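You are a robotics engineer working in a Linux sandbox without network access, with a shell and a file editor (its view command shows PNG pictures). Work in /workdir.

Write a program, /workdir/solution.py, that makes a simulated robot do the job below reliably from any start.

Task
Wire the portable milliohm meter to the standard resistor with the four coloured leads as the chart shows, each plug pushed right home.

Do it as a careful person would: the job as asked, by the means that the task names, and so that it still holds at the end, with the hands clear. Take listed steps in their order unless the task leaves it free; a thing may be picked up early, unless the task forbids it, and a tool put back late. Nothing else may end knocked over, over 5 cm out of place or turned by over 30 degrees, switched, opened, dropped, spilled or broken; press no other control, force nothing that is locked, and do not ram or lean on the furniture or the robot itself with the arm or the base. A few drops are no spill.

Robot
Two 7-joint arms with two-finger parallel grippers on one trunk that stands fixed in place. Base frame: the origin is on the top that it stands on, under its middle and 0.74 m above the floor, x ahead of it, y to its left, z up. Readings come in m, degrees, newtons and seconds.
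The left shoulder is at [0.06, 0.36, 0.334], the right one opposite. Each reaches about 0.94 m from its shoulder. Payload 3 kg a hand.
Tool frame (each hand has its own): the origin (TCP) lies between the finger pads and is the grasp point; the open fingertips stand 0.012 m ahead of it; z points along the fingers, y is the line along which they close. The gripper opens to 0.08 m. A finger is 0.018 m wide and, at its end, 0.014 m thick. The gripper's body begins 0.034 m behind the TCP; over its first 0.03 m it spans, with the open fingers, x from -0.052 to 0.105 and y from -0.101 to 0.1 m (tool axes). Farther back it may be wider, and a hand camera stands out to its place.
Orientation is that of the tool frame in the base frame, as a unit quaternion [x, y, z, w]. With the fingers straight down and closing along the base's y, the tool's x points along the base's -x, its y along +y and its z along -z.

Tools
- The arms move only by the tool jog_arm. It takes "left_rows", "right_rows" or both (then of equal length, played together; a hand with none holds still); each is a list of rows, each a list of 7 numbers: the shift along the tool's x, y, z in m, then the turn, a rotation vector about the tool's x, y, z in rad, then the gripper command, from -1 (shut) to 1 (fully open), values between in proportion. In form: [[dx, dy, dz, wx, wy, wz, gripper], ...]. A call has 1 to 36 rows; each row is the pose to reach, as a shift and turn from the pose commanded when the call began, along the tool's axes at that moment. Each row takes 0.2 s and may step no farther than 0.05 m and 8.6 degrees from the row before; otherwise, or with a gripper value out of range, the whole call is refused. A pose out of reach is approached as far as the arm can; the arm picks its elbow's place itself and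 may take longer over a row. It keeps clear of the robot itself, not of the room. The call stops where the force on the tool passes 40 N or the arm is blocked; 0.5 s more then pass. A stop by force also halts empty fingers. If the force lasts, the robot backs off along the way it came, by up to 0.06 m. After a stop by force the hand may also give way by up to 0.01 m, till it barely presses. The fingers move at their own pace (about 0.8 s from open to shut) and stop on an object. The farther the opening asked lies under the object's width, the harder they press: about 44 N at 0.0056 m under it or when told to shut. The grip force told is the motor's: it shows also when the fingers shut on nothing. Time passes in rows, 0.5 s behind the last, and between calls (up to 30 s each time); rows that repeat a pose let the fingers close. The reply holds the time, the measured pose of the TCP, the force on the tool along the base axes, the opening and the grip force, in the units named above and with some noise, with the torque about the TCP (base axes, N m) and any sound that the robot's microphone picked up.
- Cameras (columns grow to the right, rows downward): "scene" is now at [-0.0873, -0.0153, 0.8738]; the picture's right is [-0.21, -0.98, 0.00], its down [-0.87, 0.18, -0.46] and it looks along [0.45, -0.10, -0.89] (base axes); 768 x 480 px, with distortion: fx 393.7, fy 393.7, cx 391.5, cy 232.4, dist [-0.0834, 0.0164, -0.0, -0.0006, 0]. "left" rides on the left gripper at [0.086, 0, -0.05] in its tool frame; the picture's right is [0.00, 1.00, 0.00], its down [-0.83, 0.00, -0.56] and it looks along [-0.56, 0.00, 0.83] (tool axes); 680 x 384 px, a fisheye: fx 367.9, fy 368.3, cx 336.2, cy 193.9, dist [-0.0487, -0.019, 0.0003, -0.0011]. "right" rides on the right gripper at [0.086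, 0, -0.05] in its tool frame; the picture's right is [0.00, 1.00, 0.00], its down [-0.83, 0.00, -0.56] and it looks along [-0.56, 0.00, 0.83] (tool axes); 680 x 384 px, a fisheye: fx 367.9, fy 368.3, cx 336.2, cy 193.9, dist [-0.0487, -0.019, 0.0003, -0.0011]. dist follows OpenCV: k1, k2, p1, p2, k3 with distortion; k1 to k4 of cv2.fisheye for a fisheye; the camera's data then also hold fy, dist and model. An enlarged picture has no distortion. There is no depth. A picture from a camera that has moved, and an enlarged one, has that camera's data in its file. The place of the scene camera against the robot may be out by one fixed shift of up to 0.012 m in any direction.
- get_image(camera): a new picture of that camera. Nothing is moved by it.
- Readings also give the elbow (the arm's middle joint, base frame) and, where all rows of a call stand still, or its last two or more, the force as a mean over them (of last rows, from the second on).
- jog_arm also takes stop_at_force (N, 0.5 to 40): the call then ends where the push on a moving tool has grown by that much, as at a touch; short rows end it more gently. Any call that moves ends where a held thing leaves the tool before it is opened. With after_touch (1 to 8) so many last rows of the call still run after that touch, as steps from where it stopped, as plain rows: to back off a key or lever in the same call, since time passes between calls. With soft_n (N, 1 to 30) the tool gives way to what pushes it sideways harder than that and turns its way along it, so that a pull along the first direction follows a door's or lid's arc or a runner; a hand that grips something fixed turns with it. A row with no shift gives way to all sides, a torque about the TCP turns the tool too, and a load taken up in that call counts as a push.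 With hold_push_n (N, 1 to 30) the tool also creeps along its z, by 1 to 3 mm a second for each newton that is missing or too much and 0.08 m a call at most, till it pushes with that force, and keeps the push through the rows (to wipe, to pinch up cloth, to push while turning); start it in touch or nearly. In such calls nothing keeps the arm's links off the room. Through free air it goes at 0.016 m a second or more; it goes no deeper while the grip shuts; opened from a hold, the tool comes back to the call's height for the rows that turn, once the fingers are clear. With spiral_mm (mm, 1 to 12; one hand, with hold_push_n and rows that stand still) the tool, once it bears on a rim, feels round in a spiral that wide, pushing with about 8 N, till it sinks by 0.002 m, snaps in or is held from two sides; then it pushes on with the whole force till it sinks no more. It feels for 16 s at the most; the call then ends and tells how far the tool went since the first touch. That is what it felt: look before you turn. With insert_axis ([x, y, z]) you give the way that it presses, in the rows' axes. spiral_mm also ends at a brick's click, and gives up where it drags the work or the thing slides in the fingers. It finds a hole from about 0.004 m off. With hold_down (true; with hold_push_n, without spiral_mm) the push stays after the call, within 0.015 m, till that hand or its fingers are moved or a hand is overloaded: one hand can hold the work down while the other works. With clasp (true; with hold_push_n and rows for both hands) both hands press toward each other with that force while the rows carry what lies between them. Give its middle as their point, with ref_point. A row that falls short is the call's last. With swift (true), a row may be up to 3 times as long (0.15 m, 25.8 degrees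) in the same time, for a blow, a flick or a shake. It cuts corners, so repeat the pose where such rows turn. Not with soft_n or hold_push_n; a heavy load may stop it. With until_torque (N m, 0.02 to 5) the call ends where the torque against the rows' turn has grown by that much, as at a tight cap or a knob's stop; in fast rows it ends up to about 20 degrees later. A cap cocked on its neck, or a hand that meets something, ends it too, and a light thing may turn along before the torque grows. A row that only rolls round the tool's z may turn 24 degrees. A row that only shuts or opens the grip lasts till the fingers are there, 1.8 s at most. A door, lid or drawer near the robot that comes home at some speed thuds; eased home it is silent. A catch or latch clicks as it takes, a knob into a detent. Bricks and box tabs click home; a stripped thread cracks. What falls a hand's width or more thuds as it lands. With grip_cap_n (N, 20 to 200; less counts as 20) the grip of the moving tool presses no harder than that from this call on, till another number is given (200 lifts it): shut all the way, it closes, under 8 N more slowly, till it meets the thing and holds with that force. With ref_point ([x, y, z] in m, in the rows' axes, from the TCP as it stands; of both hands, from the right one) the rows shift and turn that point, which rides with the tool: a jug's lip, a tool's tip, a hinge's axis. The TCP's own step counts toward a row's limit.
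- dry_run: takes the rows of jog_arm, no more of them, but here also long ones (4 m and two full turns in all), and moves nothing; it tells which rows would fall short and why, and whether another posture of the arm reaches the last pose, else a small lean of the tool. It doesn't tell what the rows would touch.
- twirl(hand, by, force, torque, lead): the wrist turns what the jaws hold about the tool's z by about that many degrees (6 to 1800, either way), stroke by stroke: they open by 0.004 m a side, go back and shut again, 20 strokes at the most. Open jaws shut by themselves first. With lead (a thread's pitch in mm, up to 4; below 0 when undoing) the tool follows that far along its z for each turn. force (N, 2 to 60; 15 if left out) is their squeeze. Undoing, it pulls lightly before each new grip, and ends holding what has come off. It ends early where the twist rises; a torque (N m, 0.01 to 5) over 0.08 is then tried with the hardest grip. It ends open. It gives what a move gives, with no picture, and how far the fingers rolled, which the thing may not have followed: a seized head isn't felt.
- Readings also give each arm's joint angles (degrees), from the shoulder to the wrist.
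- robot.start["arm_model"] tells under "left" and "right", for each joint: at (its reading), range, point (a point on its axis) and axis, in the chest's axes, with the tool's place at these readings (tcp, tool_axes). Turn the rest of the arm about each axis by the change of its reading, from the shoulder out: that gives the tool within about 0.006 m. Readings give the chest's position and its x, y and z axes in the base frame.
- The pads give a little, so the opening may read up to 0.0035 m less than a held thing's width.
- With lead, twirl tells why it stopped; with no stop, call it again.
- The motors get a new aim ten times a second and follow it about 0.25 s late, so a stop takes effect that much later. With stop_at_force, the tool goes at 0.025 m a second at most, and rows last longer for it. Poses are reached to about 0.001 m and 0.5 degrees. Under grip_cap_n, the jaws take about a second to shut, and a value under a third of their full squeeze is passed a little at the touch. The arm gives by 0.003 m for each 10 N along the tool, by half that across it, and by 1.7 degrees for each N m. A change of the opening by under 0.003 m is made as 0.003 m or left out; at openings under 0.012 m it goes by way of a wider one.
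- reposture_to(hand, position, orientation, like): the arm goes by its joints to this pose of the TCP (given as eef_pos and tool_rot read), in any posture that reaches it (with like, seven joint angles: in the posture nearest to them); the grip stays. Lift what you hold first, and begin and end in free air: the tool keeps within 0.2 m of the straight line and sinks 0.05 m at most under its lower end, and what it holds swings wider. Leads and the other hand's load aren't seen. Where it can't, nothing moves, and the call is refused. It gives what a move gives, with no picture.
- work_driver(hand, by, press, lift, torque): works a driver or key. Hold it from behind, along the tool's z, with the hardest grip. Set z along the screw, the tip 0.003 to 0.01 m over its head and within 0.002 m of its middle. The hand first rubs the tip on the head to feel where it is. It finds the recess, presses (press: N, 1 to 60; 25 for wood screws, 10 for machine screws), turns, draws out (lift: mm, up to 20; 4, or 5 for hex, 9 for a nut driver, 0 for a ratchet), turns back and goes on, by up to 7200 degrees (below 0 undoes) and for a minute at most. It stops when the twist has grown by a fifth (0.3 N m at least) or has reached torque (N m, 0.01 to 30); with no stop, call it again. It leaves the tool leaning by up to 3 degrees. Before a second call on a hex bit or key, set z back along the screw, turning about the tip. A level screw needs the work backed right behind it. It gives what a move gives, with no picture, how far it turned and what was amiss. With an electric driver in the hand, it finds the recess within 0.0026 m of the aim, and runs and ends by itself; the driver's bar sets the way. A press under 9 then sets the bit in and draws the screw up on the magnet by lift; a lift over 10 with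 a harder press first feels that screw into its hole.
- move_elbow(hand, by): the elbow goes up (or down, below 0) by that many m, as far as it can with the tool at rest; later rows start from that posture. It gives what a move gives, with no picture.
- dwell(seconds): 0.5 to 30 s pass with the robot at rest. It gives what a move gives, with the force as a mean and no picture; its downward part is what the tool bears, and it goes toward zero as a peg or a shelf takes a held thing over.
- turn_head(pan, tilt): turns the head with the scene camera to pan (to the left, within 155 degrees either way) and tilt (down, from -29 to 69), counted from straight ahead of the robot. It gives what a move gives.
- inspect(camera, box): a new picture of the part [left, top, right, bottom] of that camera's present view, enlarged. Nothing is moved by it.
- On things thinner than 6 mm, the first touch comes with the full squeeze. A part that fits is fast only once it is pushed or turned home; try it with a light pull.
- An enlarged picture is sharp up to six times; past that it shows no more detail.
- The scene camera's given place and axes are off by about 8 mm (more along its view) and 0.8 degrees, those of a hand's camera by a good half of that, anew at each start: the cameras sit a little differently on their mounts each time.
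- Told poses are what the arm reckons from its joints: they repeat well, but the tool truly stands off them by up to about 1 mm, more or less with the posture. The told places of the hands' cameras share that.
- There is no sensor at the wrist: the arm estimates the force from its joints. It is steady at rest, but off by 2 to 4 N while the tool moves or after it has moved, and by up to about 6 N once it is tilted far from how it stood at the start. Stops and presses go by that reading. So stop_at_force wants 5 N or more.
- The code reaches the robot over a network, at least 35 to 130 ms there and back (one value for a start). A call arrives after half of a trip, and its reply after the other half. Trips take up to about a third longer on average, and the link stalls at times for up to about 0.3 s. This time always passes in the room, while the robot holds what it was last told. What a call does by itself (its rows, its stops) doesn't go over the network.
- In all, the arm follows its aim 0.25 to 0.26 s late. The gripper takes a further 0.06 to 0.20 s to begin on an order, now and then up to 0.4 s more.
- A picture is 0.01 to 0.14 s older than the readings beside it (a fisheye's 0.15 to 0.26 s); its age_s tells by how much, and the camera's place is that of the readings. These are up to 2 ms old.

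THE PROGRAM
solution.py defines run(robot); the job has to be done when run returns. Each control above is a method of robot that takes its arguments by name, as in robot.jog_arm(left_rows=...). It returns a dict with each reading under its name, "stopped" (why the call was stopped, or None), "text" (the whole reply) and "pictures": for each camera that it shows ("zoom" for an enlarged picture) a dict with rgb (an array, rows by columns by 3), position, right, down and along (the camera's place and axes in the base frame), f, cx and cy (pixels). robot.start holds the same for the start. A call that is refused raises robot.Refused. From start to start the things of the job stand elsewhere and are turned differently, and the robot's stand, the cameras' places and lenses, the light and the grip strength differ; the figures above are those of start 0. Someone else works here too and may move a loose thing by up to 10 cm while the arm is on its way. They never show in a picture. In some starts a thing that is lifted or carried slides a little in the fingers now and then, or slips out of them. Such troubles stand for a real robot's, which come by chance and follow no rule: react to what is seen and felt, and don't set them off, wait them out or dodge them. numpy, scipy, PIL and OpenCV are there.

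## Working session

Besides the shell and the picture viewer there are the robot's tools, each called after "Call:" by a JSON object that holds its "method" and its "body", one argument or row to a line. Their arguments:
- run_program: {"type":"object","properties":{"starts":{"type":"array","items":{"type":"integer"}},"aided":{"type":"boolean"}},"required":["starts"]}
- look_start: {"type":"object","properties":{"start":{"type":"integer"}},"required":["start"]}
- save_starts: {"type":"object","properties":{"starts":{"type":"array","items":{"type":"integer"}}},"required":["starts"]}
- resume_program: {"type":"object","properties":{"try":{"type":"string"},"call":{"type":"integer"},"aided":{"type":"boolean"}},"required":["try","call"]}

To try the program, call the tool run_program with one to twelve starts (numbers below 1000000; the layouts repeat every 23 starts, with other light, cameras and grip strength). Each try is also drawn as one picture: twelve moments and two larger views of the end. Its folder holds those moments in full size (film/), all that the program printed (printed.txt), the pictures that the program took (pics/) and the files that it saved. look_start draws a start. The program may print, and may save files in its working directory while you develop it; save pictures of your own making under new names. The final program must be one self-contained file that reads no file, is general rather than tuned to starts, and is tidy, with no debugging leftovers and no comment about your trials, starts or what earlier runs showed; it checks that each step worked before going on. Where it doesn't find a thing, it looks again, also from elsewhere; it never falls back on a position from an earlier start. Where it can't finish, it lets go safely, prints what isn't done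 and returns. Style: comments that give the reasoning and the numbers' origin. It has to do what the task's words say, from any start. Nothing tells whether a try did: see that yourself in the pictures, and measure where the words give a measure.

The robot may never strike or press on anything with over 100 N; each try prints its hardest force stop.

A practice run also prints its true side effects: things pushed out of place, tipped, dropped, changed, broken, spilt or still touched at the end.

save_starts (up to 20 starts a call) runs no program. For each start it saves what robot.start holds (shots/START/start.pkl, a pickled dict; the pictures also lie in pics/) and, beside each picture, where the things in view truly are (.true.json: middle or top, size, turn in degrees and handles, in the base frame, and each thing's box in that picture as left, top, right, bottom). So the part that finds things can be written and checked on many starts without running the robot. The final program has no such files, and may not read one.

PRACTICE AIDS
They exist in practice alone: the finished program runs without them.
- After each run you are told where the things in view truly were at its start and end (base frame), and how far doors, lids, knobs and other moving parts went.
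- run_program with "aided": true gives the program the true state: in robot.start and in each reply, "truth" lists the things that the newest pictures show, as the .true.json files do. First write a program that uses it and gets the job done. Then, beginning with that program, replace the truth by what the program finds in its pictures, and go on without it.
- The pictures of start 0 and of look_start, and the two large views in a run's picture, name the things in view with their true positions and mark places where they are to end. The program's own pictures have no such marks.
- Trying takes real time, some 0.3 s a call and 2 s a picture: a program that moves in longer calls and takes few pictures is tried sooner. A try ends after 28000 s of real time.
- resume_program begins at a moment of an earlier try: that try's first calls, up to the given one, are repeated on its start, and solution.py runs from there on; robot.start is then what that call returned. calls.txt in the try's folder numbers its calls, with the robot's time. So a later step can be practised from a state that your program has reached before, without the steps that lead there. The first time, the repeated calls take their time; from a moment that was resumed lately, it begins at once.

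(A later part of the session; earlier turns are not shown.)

Call:
{"method": "run_program", "body": {
  "starts": [11,12,14,15,16,18,20,22,1,8,5,19],
  "aided": true
}}

```text
start 11: the program ran to its end; ended at 1558 s after 1042 calls; force stops 0; side effects: none; picture: runs/022_start11/film.png
truly, at the start (base frame, m): yellow test lead middle [0.352, 0.515, 0.003]; yellow banana plug middle [0.203, 0.472, 0.006], turned -66.0 degrees; yellow banana plug middle [0.22, 0.435, 0.006], turned -66.0 degrees; red test lead middle [0.47, 0.357, 0.003]; red banana plug middle [0.334, 0.362, 0.006], turned -85.0 degrees; red banana plug middle [0.338, 0.323, 0.006], turned -85.0 degrees; black test lead middle [0.276, -0.516, 0.003]; black banana plug middle [0.151, -0.426, 0.006], turned -117.0 degrees; black banana plug middle [0.131, -0.461, 0.006], turned -120.0 degrees; green test lead middle [0.398, -0.553, 0.003]; green banana plug middle [0.242, -0.551, 0.006], turned -85.0 degrees; green banana plug middle [0.251, -0.595, 0.006], turned -87.0 degrees; wiring chart middle [0.639, 0.0, 0.133], turned -90.0 degrees; notebook middle [0.635, 0.405, 0.007], turned 2.0 degrees; portable milliohm meter middle [0.317, 0.05, 0.04], turned -90.0 degrees; four-wire kit board middle [0.372, -0.04, 0.006], turned -90.0 degrees
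truly, at the end (base frame, m): yellow test lead middle [0.223, -0.024, 0.078]; yellow banana plug middle [0.283, 0.072, 0.075], turned 97.0 degrees; yellow banana plug middle [0.289, -0.12, 0.075], turned 87.0 degrees; red test lead middle [0.302, 0.003, 0.121]; red banana plug middle [0.283, 0.117, 0.075], turned 92.0 degrees; red banana plug middle [0.347, -0.12, 0.075], turned -91.0 degrees; black test lead middle [0.267, -0.26, 0.062]; black banana plug middle [0.203, -0.128, 0.012], turned -21.0 degrees; black banana plug middle [0.347, -0.2, 0.075], turned -179.0 degrees; green test lead middle [0.234, -0.093, 0.076]; green banana plug middle [0.283, 0.027, 0.075], turned -177.0 degrees; green banana plug middle [0.289, -0.2, 0.075], turned 89.0 degrees
truly, parts that move: tumble drum turns from 0 (shut) to 360 (open) degrees: 0 at the start, 0 to 0 on the way, 0 at the end

start 12: the program ran to its end; ended at 916 s after 617 calls; force stops 0; side effects: none; picture: runs/022_start12/film.png
truly, at the start (base frame, m): yellow test lead middle [0.518, 0.535, 0.003]; yellow banana plug middle [0.37, 0.488, 0.006], turned -65.0 degrees; yellow banana plug middle [0.387, 0.452, 0.006], turned -65.0 degrees; red test lead middle [0.335, 0.287, 0.003]; red banana plug middle [0.205, 0.371, 0.006], turned -115.0 degrees; red banana plug middle [0.188, 0.335, 0.006], turned -115.0 degrees; black test lead middle [0.328, -0.474, 0.003]; black banana plug middle [0.174, -0.456, 0.006], turned -89.0 degrees; black banana plug middle [0.175, -0.496, 0.006], turned -89.0 degrees; green test lead middle [0.315, -0.589, 0.003]; green banana plug middle [0.171, -0.532, 0.006], turned -104.0 degrees; green banana plug middle [0.161, -0.571, 0.006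], turned -104.0 degrees; notebook middle [0.635, 0.405, 0.007], turned 2.0 degrees; wiring chart middle [0.639, 0.0, 0.133], turned -90.0 degrees
truly, at the end (base frame, m): yellow test lead middle [0.216, -0.028, 0.083]; yellow banana plug middle [0.283, 0.072, 0.075], turned 99.0 degrees; yellow banana plug middle [0.289, -0.121, 0.075], turned 174.0 degrees; red test lead middle [0.244, -0.021, 0.124]; red banana plug middle [0.283, 0.117, 0.075], turned 90.0 degrees; red banana plug middle [0.348, -0.121, 0.075], turned 180.0 degrees; black test lead middle [0.27, -0.124, 0.109]; black banana plug middle [0.283, -0.018, 0.075], turned 90.0 degrees; black banana plug middle [0.348, -0.2, 0.075], turned 0.0 degrees; green test lead middle [0.22, -0.09, 0.09]; green banana plug middle [0.283, 0.027, 0.075], turned 95.0 degrees; green banana plug middle [0.29, -0.2, 0.075], turned 83.0 degrees
truly, parts that move: tumble drum turns from 0 (shut) to 360 (open) degrees: 0 at the start, 0 to 0 on the way, 0 at the end

start 14: the program ran to its end; ended at 812 s after 539 calls; force stops 0; side effects: none; picture: runs/022_start14/film.png
truly, at the start (base frame, m): yellow test lead middle [0.491, 0.455, 0.003]; yellow banana plug middle [0.372, 0.468, 0.006], turned -75.0 degrees; yellow banana plug middle [0.382, 0.43, 0.006], turned -75.0 degrees; red test lead middle [0.326, 0.352, 0.003]; red banana plug middle [0.172, 0.368, 0.006], turned -88.0 degrees; red banana plug middle [0.173, 0.328, 0.006], turned -88.0 degrees; black test lead middle [0.493, -0.408, 0.003]; black banana plug middle [0.339, -0.425, 0.006], turned -76.0 degrees; black banana plug middle [0.348, -0.464, 0.006], turned -76.0 degrees; green test lead middle [0.364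, -0.351, 0.003]; green banana plug middle [0.231, -0.431, 0.006], turned -52.0 degrees; green banana plug middle [0.256, -0.462, 0.006], turned -52.0 degrees; wiring chart middle [0.639, 0.0, 0.133], turned -90.0 degrees; notebook middle [0.635, 0.405, 0.007], turned 2.0 degrees; standard resistor middle [0.317, -0.16, 0.04], turned -90.0 degrees; tumble drum middle [0.95, -0.371, 0.231], turned to 0.0 degrees (shut 0.0, open 360.0)
truly, at the end (base frame, m): yellow test lead middle [0.271, 0.028, 0.096]; yellow banana plug middle [0.284, 0.072, 0.075], turned 88.0 degrees; yellow banana plug middle [0.291, -0.121, 0.075], turned 88.0 degrees; red test lead middle [0.246, -0.02, 0.117]; red banana plug middle [0.284, 0.117, 0.075], turned 91.0 degrees; red banana plug middle [0.349, -0.121, 0.075], turned -179.0 degrees; black test lead middle [0.272, -0.139, 0.1]; black banana plug middle [0.284, -0.018, 0.075], turned -88.0 degrees; black banana plug middle [0.349, -0.201, 0.075], turned 91.0 degrees; green test lead middle [0.235, -0.09, 0.082]; green banana plug middle [0.291, -0.201, 0.075], turned 90.0 degrees; green banana plug middle [0.284, 0.027, 0.075], turned 92.0 degrees
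truly, parts that move: tumble drum turns from 0 (shut) to 360 (open) degrees: 0 at the start, 0 to 0 on the way, 0 at the end

start 15: the program ran to its end; ended at 968 s after 641 calls; force stops 0; side effects: none; picture: runs/022_start15/film.png
truly, at the start (base frame, m): yellow test lead middle [0.433, 0.459, 0.003]; yellow banana plug middle [0.278, 0.468, 0.006], turned -86.0 degrees; yellow banana plug middle [0.281, 0.428, 0.006], turned -86.0 degrees; red test lead middle [0.329, 0.341, 0.003]; red banana plug middle [0.175, 0.321, 0.006], turned -75.0 degrees; red banana plug middle [0.185, 0.283, 0.006], turned -75.0 degrees; black test lead middle [0.367, -0.593, 0.003]; black banana plug middle [0.256, -0.488, 0.006], turned -128.0 degrees; black banana plug middle [0.229, -0.52, 0.006], turned -122.0 degrees; green test lead middle [0.344, -0.663, 0.003]; green banana plug middle [0.205, -0.592, 0.006], turned -112.0 degrees; green banana plug middle [0.194, -0.63, 0.006], turned -106.0 degrees; wiring chart middle [0.645, -0.026, 0.133], turned -90.0 degrees; notebook middle [0.635, 0.355, 0.007], turned 2.0 degrees; portable milliohm meter middle [0.317, 0.0, 0.04], turned -90.0 degrees; four-wire kit board middle [0.372, -0.09, 0.006], turned -90.0 degrees
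truly, at the end (base frame, m): yellow test lead middle [0.224, -0.072, 0.077]; yellow banana plug middle [0.285, 0.023, 0.075], turned 97.0 degrees; yellow banana plug middle [0.291, -0.17, 0.075], turned 85.0 degrees; red test lead middle [0.248, -0.07, 0.118]; red banana plug middle [0.285, 0.068, 0.075], turned 90.0 degrees; red banana plug middle [0.35, -0.17, 0.075], turned -91.0 degrees; black test lead middle [0.253, -0.158, 0.082]; black banana plug middle [0.35, -0.25, 0.075], turned 88.0 degrees; black banana plug middle [0.285, -0.067, 0.075], turned 90.0 degrees; green test lead middle [0.227, -0.133, 0.082]; green banana plug middle [0.292, -0.25, 0.075], turned 84.0 degrees; green banana plug middle [0.285, -0.022, 0.075], turned -178.0 degrees

start 16: the program ran to its end; ended at 1608 s after 1093 calls; force stops 0; side effects: none; picture: runs/022_start16/film.png
truly, at the start (base frame, m): yellow test lead middle [0.301, 0.308, 0.003]; yellow banana plug middle [0.154, 0.257, 0.006], turned -63.0 degrees; yellow banana plug middle [0.173, 0.221, 0.006], turned -63.0 degrees; red test lead middle [0.489, 0.257, 0.003]; red banana plug middle [0.376, 0.275, 0.006], turned -98.0 degrees; red banana plug middle [0.37, 0.235, 0.006], turned -98.0 degrees; black test lead middle [0.273, -0.601, 0.003]; black banana plug middle [0.139, -0.53, 0.006], turned -118.0 degrees; black banana plug middle [0.12, -0.565, 0.006], turned -118.0 degrees; green test lead middle [0.372, -0.681, 0.003]; green banana plug middle [0.226, -0.629, 0.006], turned -102.0 degrees; green banana plug middle [0.218, -0.668, 0.006], turned -102.0 degrees; wiring chart middle [0.639, -0.1, 0.133], turned -90.0 degrees; portable milliohm meter middle [0.317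, -0.05, 0.04], turned -90.0 degrees; standard resistor middle [0.317, -0.26, 0.04], turned -90.0 degrees; notebook middle [0.635, 0.305, 0.007], turned 2.0 degrees
truly, at the end (base frame, m): yellow test lead middle [0.274, -0.134, 0.095]; yellow banana plug middle [0.291, -0.221, 0.075], turned 176.0 degrees; yellow banana plug middle [0.283, -0.03, 0.075], turned 89.0 degrees; red test lead middle [0.322, -0.114, 0.092]; red banana plug middle [0.283, 0.015, 0.075], turned 91.0 degrees; red banana plug middle [0.348, -0.221, 0.078], turned -94.0 degrees; black test lead middle [0.253, -0.225, 0.077]; black banana plug middle [0.284, -0.12, 0.075], turned -85.0 degrees; black banana plug middle [0.349, -0.301, 0.075], turned 90.0 degrees; green test lead middle [0.217, -0.192, 0.095]; green banana plug middle [0.284, -0.075, 0.075], turned 3.0 degrees; green banana plug middle [0.291, -0.301, 0.075], turned 83.0 degrees

start 18: the program ran to its end; ended at 1325 s after 827 calls; force stops 1, the hardest at 40 N; side effects: none; picture: runs/022_start18/film.png
truly, at the start (base frame, m): yellow test lead middle [0.379, 0.437, 0.003]; yellow banana plug middle [0.249, 0.508, 0.006], turned -125.0 degrees; yellow banana plug middle [0.227, 0.475, 0.006], turned -125.0 degrees; red test lead middle [0.483, 0.347, 0.003]; red banana plug middle [0.361, 0.378, 0.006], turned -110.0 degrees; red banana plug middle [0.347, 0.341, 0.006], turned -110.0 degrees; black test lead middle [0.473, -0.43, 0.003]; black banana plug middle [0.319, -0.447, 0.006], turned -76.0 degrees; black banana plug middle [0.329, -0.486, 0.006], turned -76.0 degrees; green test lead middle [0.504, -0.52, 0.003]; green banana plug middle [0.349, -0.53, 0.006], turned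 -79.0 degrees; green banana plug middle [0.357, -0.569, 0.006], turned -79.0 degrees; wiring chart middle [0.642, 0.005, 0.133], turned -91.0 degrees; tumble drum middle [0.95, -0.371, 0.231], turned to 0.0 degrees (shut 0.0, open 360.0); notebook middle [0.635, 0.405, 0.007], turned 2.0 degrees; drum hatch middle [0.948, -0.251, 0.06], turned to 0.0 degrees (shut 0.0, open 110.0)
truly, at the end (base frame, m): yellow test lead middle [0.216, -0.025, 0.086]; yellow banana plug middle [0.283, 0.072, 0.075], turned 95.0 degrees; yellow banana plug middle [0.29, -0.12, 0.075], turned 176.0 degrees; red test lead middle [0.296, 0.033, 0.102]; red banana plug middle [0.348, -0.12, 0.075], turned -90.0 degrees; red banana plug middle [0.283, 0.117, 0.075], turned 91.0 degrees; black test lead middle [0.432, -0.458, 0.008]; black banana plug middle [0.325, -0.416, 0.007], turned -31.0 degrees; black banana plug middle [0.45, -0.471, 0.013], turned -121.0 degrees; green test lead middle [0.219, -0.091, 0.094]; green banana plug middle [0.283, 0.027, 0.075], turned 92.0 degrees; green banana plug middle [0.29, -0.2, 0.075], turned 88.0 degrees
truly, parts that move: tumble drum turns from 0 (shut) to 360 (open) degrees: 0 at the start, 0 to 0 on the way, 0 at the end; drum hatch turns from 0 (shut) to 110 (open) degrees: 0 at the start, 0 to 0 on the way, 0 at the end

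start 20: the program ran to its end; ended at 871 s after 582 calls; force stops 0; side effects: none; picture: runs/022_start20/film.png
truly, at the start (base frame, m): yellow test lead middle [0.448, 0.573, 0.0]; yellow banana plug middle [0.304, 0.514, 0.006], turned -60.0 degrees; yellow banana plug middle [0.324, 0.48, 0.006], turned -60.0 degrees; red test lead middle [0.386, 0.317, 0.003]; red banana plug middle [0.254, 0.398, 0.006], turned -114.0 degrees; red banana plug middle [0.237, 0.361, 0.006], turned -114.0 degrees; black test lead middle [0.458, -0.444, 0.003]; black banana plug middle [0.308, -0.408, 0.006], turned -96.0 degrees; black banana plug middle [0.304, -0.448, 0.006], turned -96.0 degrees; green test lead middle [0.355, -0.485, 0.003]; wiring chart middle [0.639, 0.0, 0.133], turned -90.0 degrees; portable milliohm meter middle [0.317, 0.05, 0.04], turned -90.0 degrees; notebook middle [0.635, 0.405, 0.007], turned 2.0 degrees; tumble drum middle [0.95, -0.371, 0.231], turned to 0.0 degrees (shut 0.0, open 360.0); four-wire kit board middle [0.372, -0.04, 0.006], turned -90.0 degrees; standard resistor middle [0.317, -0.16, 0.04], turned -90.0 degrees
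truly, at the end (base frame, m): yellow test lead middle [0.226, -0.024, 0.074]; yellow banana plug middle [0.283, 0.072, 0.075], turned 97.0 degrees; yellow banana plug middle [0.288, -0.12, 0.075], turned 88.0 degrees; red test lead middle [0.246, 0.011, 0.093]; red banana plug middle [0.283, 0.117, 0.075], turned 90.0 degrees; red banana plug middle [0.346, -0.119, 0.075], turned -90.0 degrees; black test lead middle [0.252, -0.104, 0.083]; black banana plug middle [0.283, -0.018, 0.075], turned -90.0 degrees; black banana plug middle [0.347, -0.199, 0.075], turned 91.0 degrees; green test lead middle [0.236, -0.085, 0.079]; green banana plug middle [0.283, 0.027, 0.075], turned 2.0 degrees; green banana plug middle [0.289, -0.2, 0.075], turned 3.0 degrees
truly, parts that move: tumble drum turns from 0 (shut) to 360 (open) degrees: 0 at the start, 0 to 0 on the way, 0 at the end; drum hatch turns from 0 (shut) to 110 (open) degrees: 0 at the start, 0 to 0 on the way, 0 at the end

start 22: the program ran to its end; ended at 1440 s after 948 calls; force stops 0; side effects: none; picture: runs/022_start22/film.png
truly, at the start (base frame, m): yellow test lead middle [0.46, 0.485, 0.004]; yellow banana plug middle [0.314, 0.495, 0.006], turned -86.0 degrees; yellow banana plug middle [0.317, 0.455, 0.006], turned -86.0 degrees; red test lead middle [0.398, 0.409, 0.003]; red banana plug middle [0.246, 0.379, 0.006], turned -72.0 degrees; red banana plug middle [0.258, 0.341, 0.006], turned -72.0 degrees; black test lead middle [0.494, -0.444, 0.003]; black banana plug middle [0.338, -0.417, 0.006], turned -91.0 degrees; black banana plug middle [0.343, -0.457, 0.006], turned -91.0 degrees; green test lead middle [0.536, -0.498, 0.003]; green banana plug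 middle [0.383, -0.513, 0.006], turned -77.0 degrees; green banana plug middle [0.39, -0.552, 0.006], turned -77.0 degrees; standard resistor middle [0.317, -0.16, 0.04], turned -90.0 degrees; notebook middle [0.635, 0.405, 0.007], turned 2.0 degrees; wiring chart middle [0.639, 0.0, 0.133], turned -90.0 degrees; four-wire kit board middle [0.372, -0.04, 0.006], turned -90.0 degrees
truly, at the end (base frame, m): yellow test lead middle [0.235, -0.005, 0.093]; yellow banana plug middle [0.282, 0.072, 0.075], turned 97.0 degrees; yellow banana plug middle [0.289, -0.12, 0.075], turned 91.0 degrees; red test lead middle [0.243, 0.015, 0.109]; red banana plug middle [0.282, 0.117, 0.075], turned 90.0 degrees; red banana plug middle [0.348, -0.12, 0.075], turned -90.0 degrees; black test lead middle [0.394, -0.374, 0.006]; black banana plug middle [0.355, -0.516, 0.008], turned -32.0 degrees; black banana plug middle [0.445, -0.504, 0.008], turned -30.0 degrees; green test lead middle [0.333, -0.316, 0.034]; green banana plug middle [0.383, -0.548, 0.006], turned -173.0 degrees; green banana plug middle [0.29, -0.2, 0.075], turned 94.0 degrees
truly, parts that move: tumble drum turns from 0 (shut) to 360 (open) degrees: 0 at the start, 0 to 0 on the way, 0 at the end

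start 1: the program ran to its end; ended at 959 s after 605 calls; force stops 0; side effects: none; picture: runs/022_start1/film.png
truly, at the start (base frame, m): yellow test lead middle [0.439, 0.466, 0.009]; yellow banana plug middle [0.286, 0.465, 0.006], turned -83.0 degrees; yellow banana plug middle [0.291, 0.426, 0.006], turned -83.0 degrees; red test lead middle [0.399, 0.436, 0.003]; red banana plug middle [0.262, 0.364, 0.006], turned -55.0 degrees; red banana plug middle [0.285, 0.332, 0.006], turned -55.0 degrees; black test lead middle [0.314, -0.483, 0.003]; green test lead middle [0.391, -0.608, 0.003]; green banana plug middle [0.252, -0.539, 0.006], turned -109.0 degrees; green banana plug middle [0.239, -0.577, 0.006], turned -109.0 degrees; wiring chart middle [0.592, -0.003, 0.133], turned -89.0 degrees; notebook middle [0.585, 0.405, 0.007], turned 2.0 degrees; tumble drum middle [0.9, -0.371, 0.231], turned to 0.0 degrees (shut 0.0, open 360.0); standard resistor middle [0.267, -0.16, 0.04], turned -90.0 degrees
truly, at the end (base frame, m): yellow test lead middle [0.18, -0.02, 0.08]; yellow banana plug middle [0.233, 0.072, 0.075], turned 97.0 degrees; yellow banana plug middle [0.24, -0.12, 0.075], turned 87.0 degrees; red test lead middle [0.195, -0.019, 0.118]; red banana plug middle [0.232, 0.117, 0.075], turned 89.0 degrees; red banana plug middle [0.298, -0.121, 0.075], turned 179.0 degrees; black test lead middle [0.197, -0.13, 0.09]; black banana plug middle [0.233, -0.018, 0.075], turned 91.0 degrees; black banana plug middle [0.298, -0.2, 0.075], turned 88.0 degrees; green test lead middle [0.184, -0.094, 0.075]; green banana plug middle [0.232, 0.027, 0.075], turned -180.0 degrees; green banana plug middle [0.24, -0.2,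 0.075], turned 92.0 degrees
truly, parts that move: tumble drum turns from 0 (shut) to 360 (open) degrees: 0 at the start, 0 to 0 on the way, 0 at the end

start 8: the program ran to its end; ended at 1031 s after 734 calls; force stops 0; side effects: none; picture: runs/022_start8/film.png
truly, at the start (base frame, m): yellow test lead middle [0.322, 0.322, 0.003]; yellow banana plug middle [0.211, 0.43, 0.006], turned -127.0 degrees; yellow banana plug middle [0.187, 0.397, 0.006], turned -127.0 degrees; red test lead middle [0.451, 0.402, 0.003]; red banana plug middle [0.307, 0.416, 0.006], turned -96.0 degrees; red banana plug middle [0.303, 0.376, 0.006], turned -96.0 degrees; black test lead middle [0.427, -0.391, 0.003]; black banana plug middle [0.274, -0.416, 0.006], turned -73.0 degrees; black banana plug middle [0.285, -0.454, 0.006], turned -73.0 degrees; green test lead middle [0.382, -0.478, 0.003]; wiring chart middle [0.639, -0.02, 0.133], turned -90.0 degrees; notebook middle [0.635, 0.405, 0.007], turned 2.0 degrees; tumble drum middle [0.95, -0.371, 0.231], turned to 0.0 degrees (shut 0.0, open 360.0); standard resistor middle [0.317, -0.16, 0.04], turned -90.0 degrees; drum hatch middle [0.948, -0.251, 0.06], turned to 0.0 degrees (shut 0.0, open 110.0); portable milliohm meter middle [0.317, 0.05, 0.04], turned -90.0 degrees
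truly, at the end (base frame, m): yellow test lead middle [0.221, -0.026, 0.081]; yellow banana plug middle [0.284, 0.075, 0.075], turned 104.0 degrees; yellow banana plug middle [0.291, -0.118, 0.075], turned 173.0 degrees; red test lead middle [0.259, -0.013, 0.138]; red banana plug middle [0.284, 0.12, 0.075], turned 91.0 degrees; red banana plug middle [0.349, -0.118, 0.075], turned -90.0 degrees; black test lead middle [0.253, -0.126, 0.088]; black banana plug middle [0.284, -0.015, 0.075], turned -88.0 degrees; black banana plug middle [0.349, -0.198, 0.075], turned 93.0 degrees; green test lead middle [0.223, -0.093, 0.091]; green banana plug middle [0.284, 0.03, 0.075], turned 86.0 degrees; green banana plug middle [0.291, -0.198, 0.075], turned 81.0 degrees
truly, parts that move: tumble drum turns from 0 (shut) to 360 (open) degrees: 0 at the start, 0 to 0 on the way, 0 at the end; drum hatch turns from 0 (shut) to 110 (open) degrees: 0 at the start, 0 to 0 on the way, 0 at the end

start 5: the program ran to its end; ended at 2246 s after 1440 calls; force stops 0; side effects: kelvin black lead is still touched; picture: runs/022_start5/film.png
truly, at the start (base frame, m): yellow test lead middle [0.235, 0.277, 0.003]; yellow banana plug middle [0.093, 0.215, 0.006], turned -59.0 degrees; yellow banana plug middle [0.114, 0.18, 0.006], turned -59.0 degrees; red test lead middle [0.41, 0.195, 0.003]; red banana plug middle [0.28, 0.254, 0.006], turned -84.0 degrees; red banana plug middle [0.284, 0.214, 0.006], turned -84.0 degrees; black test lead middle [0.331, -0.59, 0.003]; black banana plug middle [0.178, -0.561, 0.006], turned -93.0 degrees; black banana plug middle [0.176, -0.601, 0.006], turned -93.0 degrees; green test lead middle [0.41, -0.679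, 0.003]; green banana plug middle [0.262, -0.634, 0.006], turned -99.0 degrees; green banana plug middle [0.255, -0.673, 0.006], turned -99.0 degrees; wiring chart middle [0.591, -0.157, 0.133], turned -89.0 degrees; standard resistor middle [0.267, -0.31, 0.04], turned -90.0 degrees; four-wire kit board middle [0.322, -0.19, 0.006], turned -90.0 degrees; portable milliohm meter middle [0.267, -0.1, 0.04], turned -90.0 degrees
truly, at the end (base frame, m): yellow test lead middle [0.175, -0.177, 0.081]; yellow banana plug middle [0.242, -0.271, 0.075], turned -16.0 degrees; yellow banana plug middle [0.234, -0.079, 0.075], turned -56.0 degrees; red test lead middle [0.211, -0.158, 0.106]; red banana plug middle [0.234, -0.034, 0.075], turned 116.0 degrees; red banana plug middle [0.3, -0.271, 0.075], turned 95.0 degrees; black test lead middle [0.198, -0.27, 0.095]; black banana plug middle [0.235, -0.169, 0.075], turned 18.0 degrees; black banana plug middle [0.299, -0.351, 0.075], turned 70.0 degrees; green test lead middle [0.172, -0.237, 0.085]; green banana plug middle [0.234, -0.124, 0.075], turned -76.0 degrees; green banana plug middle [0.242, -0.351, 0.075], turned 57.0 degrees
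truly, parts that move: tumble drum turns from 0 (shut) to 360 (open) degrees: 0 at the start, 0 to 0 on the way, 0 at the end

start 19: the program ran to its end; ended at 2024 s after 1280 calls; force stops 0; side effects: none; picture: runs/022_start19/film.png
truly, at the start (base frame, m): yellow test lead middle [0.235, 0.134, 0.003]; yellow banana plug middle [0.111, 0.227, 0.006], turned -119.0 degrees; yellow banana plug middle [0.091, 0.192, 0.006], turned -119.0 degrees; red test lead middle [0.42, 0.209, 0.003]; red banana plug middle [0.312, 0.252, 0.006], turned -129.0 degrees; red banana plug middle [0.287, 0.221, 0.006], turned -128.0 degrees; black test lead middle [0.24, -0.647, 0.003]; black banana plug middle [0.107, -0.592, 0.006], turned -123.0 degrees; black banana plug middle [0.085, -0.626, 0.006], turned -123.0 degrees; green test lead middle [0.35, -0.762, 0.003]; green banana plug middle [0.227, -0.669, 0.006], turned -120.0 degrees; green banana plug middle [0.207, -0.704, 0.006], turned -120.0 degrees; standard resistor middle [0.267, -0.31, 0.04], turned -90.0 degrees; wiring chart middle [0.589, -0.15, 0.133], turned -90.0 degrees; four-wire kit board middle [0.322, -0.19, 0.006], turned -90.0 degrees; portable milliohm meter middle [0.267, -0.1, 0.04], turned -90.0 degrees
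truly, at the end (base frame, m): yellow test lead middle [0.169, -0.174, 0.074]; yellow banana plug middle [0.232, -0.078, 0.075], turned 89.0 degrees; yellow banana plug middle [0.239, -0.27, 0.075], turned -93.0 degrees; red test lead middle [0.235, -0.15, 0.104]; red banana plug middle [0.232, -0.033, 0.075], turned 90.0 degrees; red banana plug middle [0.297, -0.27, 0.075], turned -68.0 degrees; black test lead middle [0.299, -0.564, 0.01]; black banana plug middle [0.409, -0.656, 0.008], turned 1.0 degrees; black banana plug middle [0.4, -0.452, 0.006], turned 72.0 degrees; green test lead middle [0.165, -0.238, 0.095]; green banana plug middle [0.232, -0.123, 0.075], turned -89.0 degrees; green banana plug middle [0.24, -0.35, 0.075], turned 86.0 degrees
truly, parts that move: tumble drum turns from 0 (shut) to 360 (open) degrees: 0 at the start, 0 to 0 on the way, 0 at the end
```

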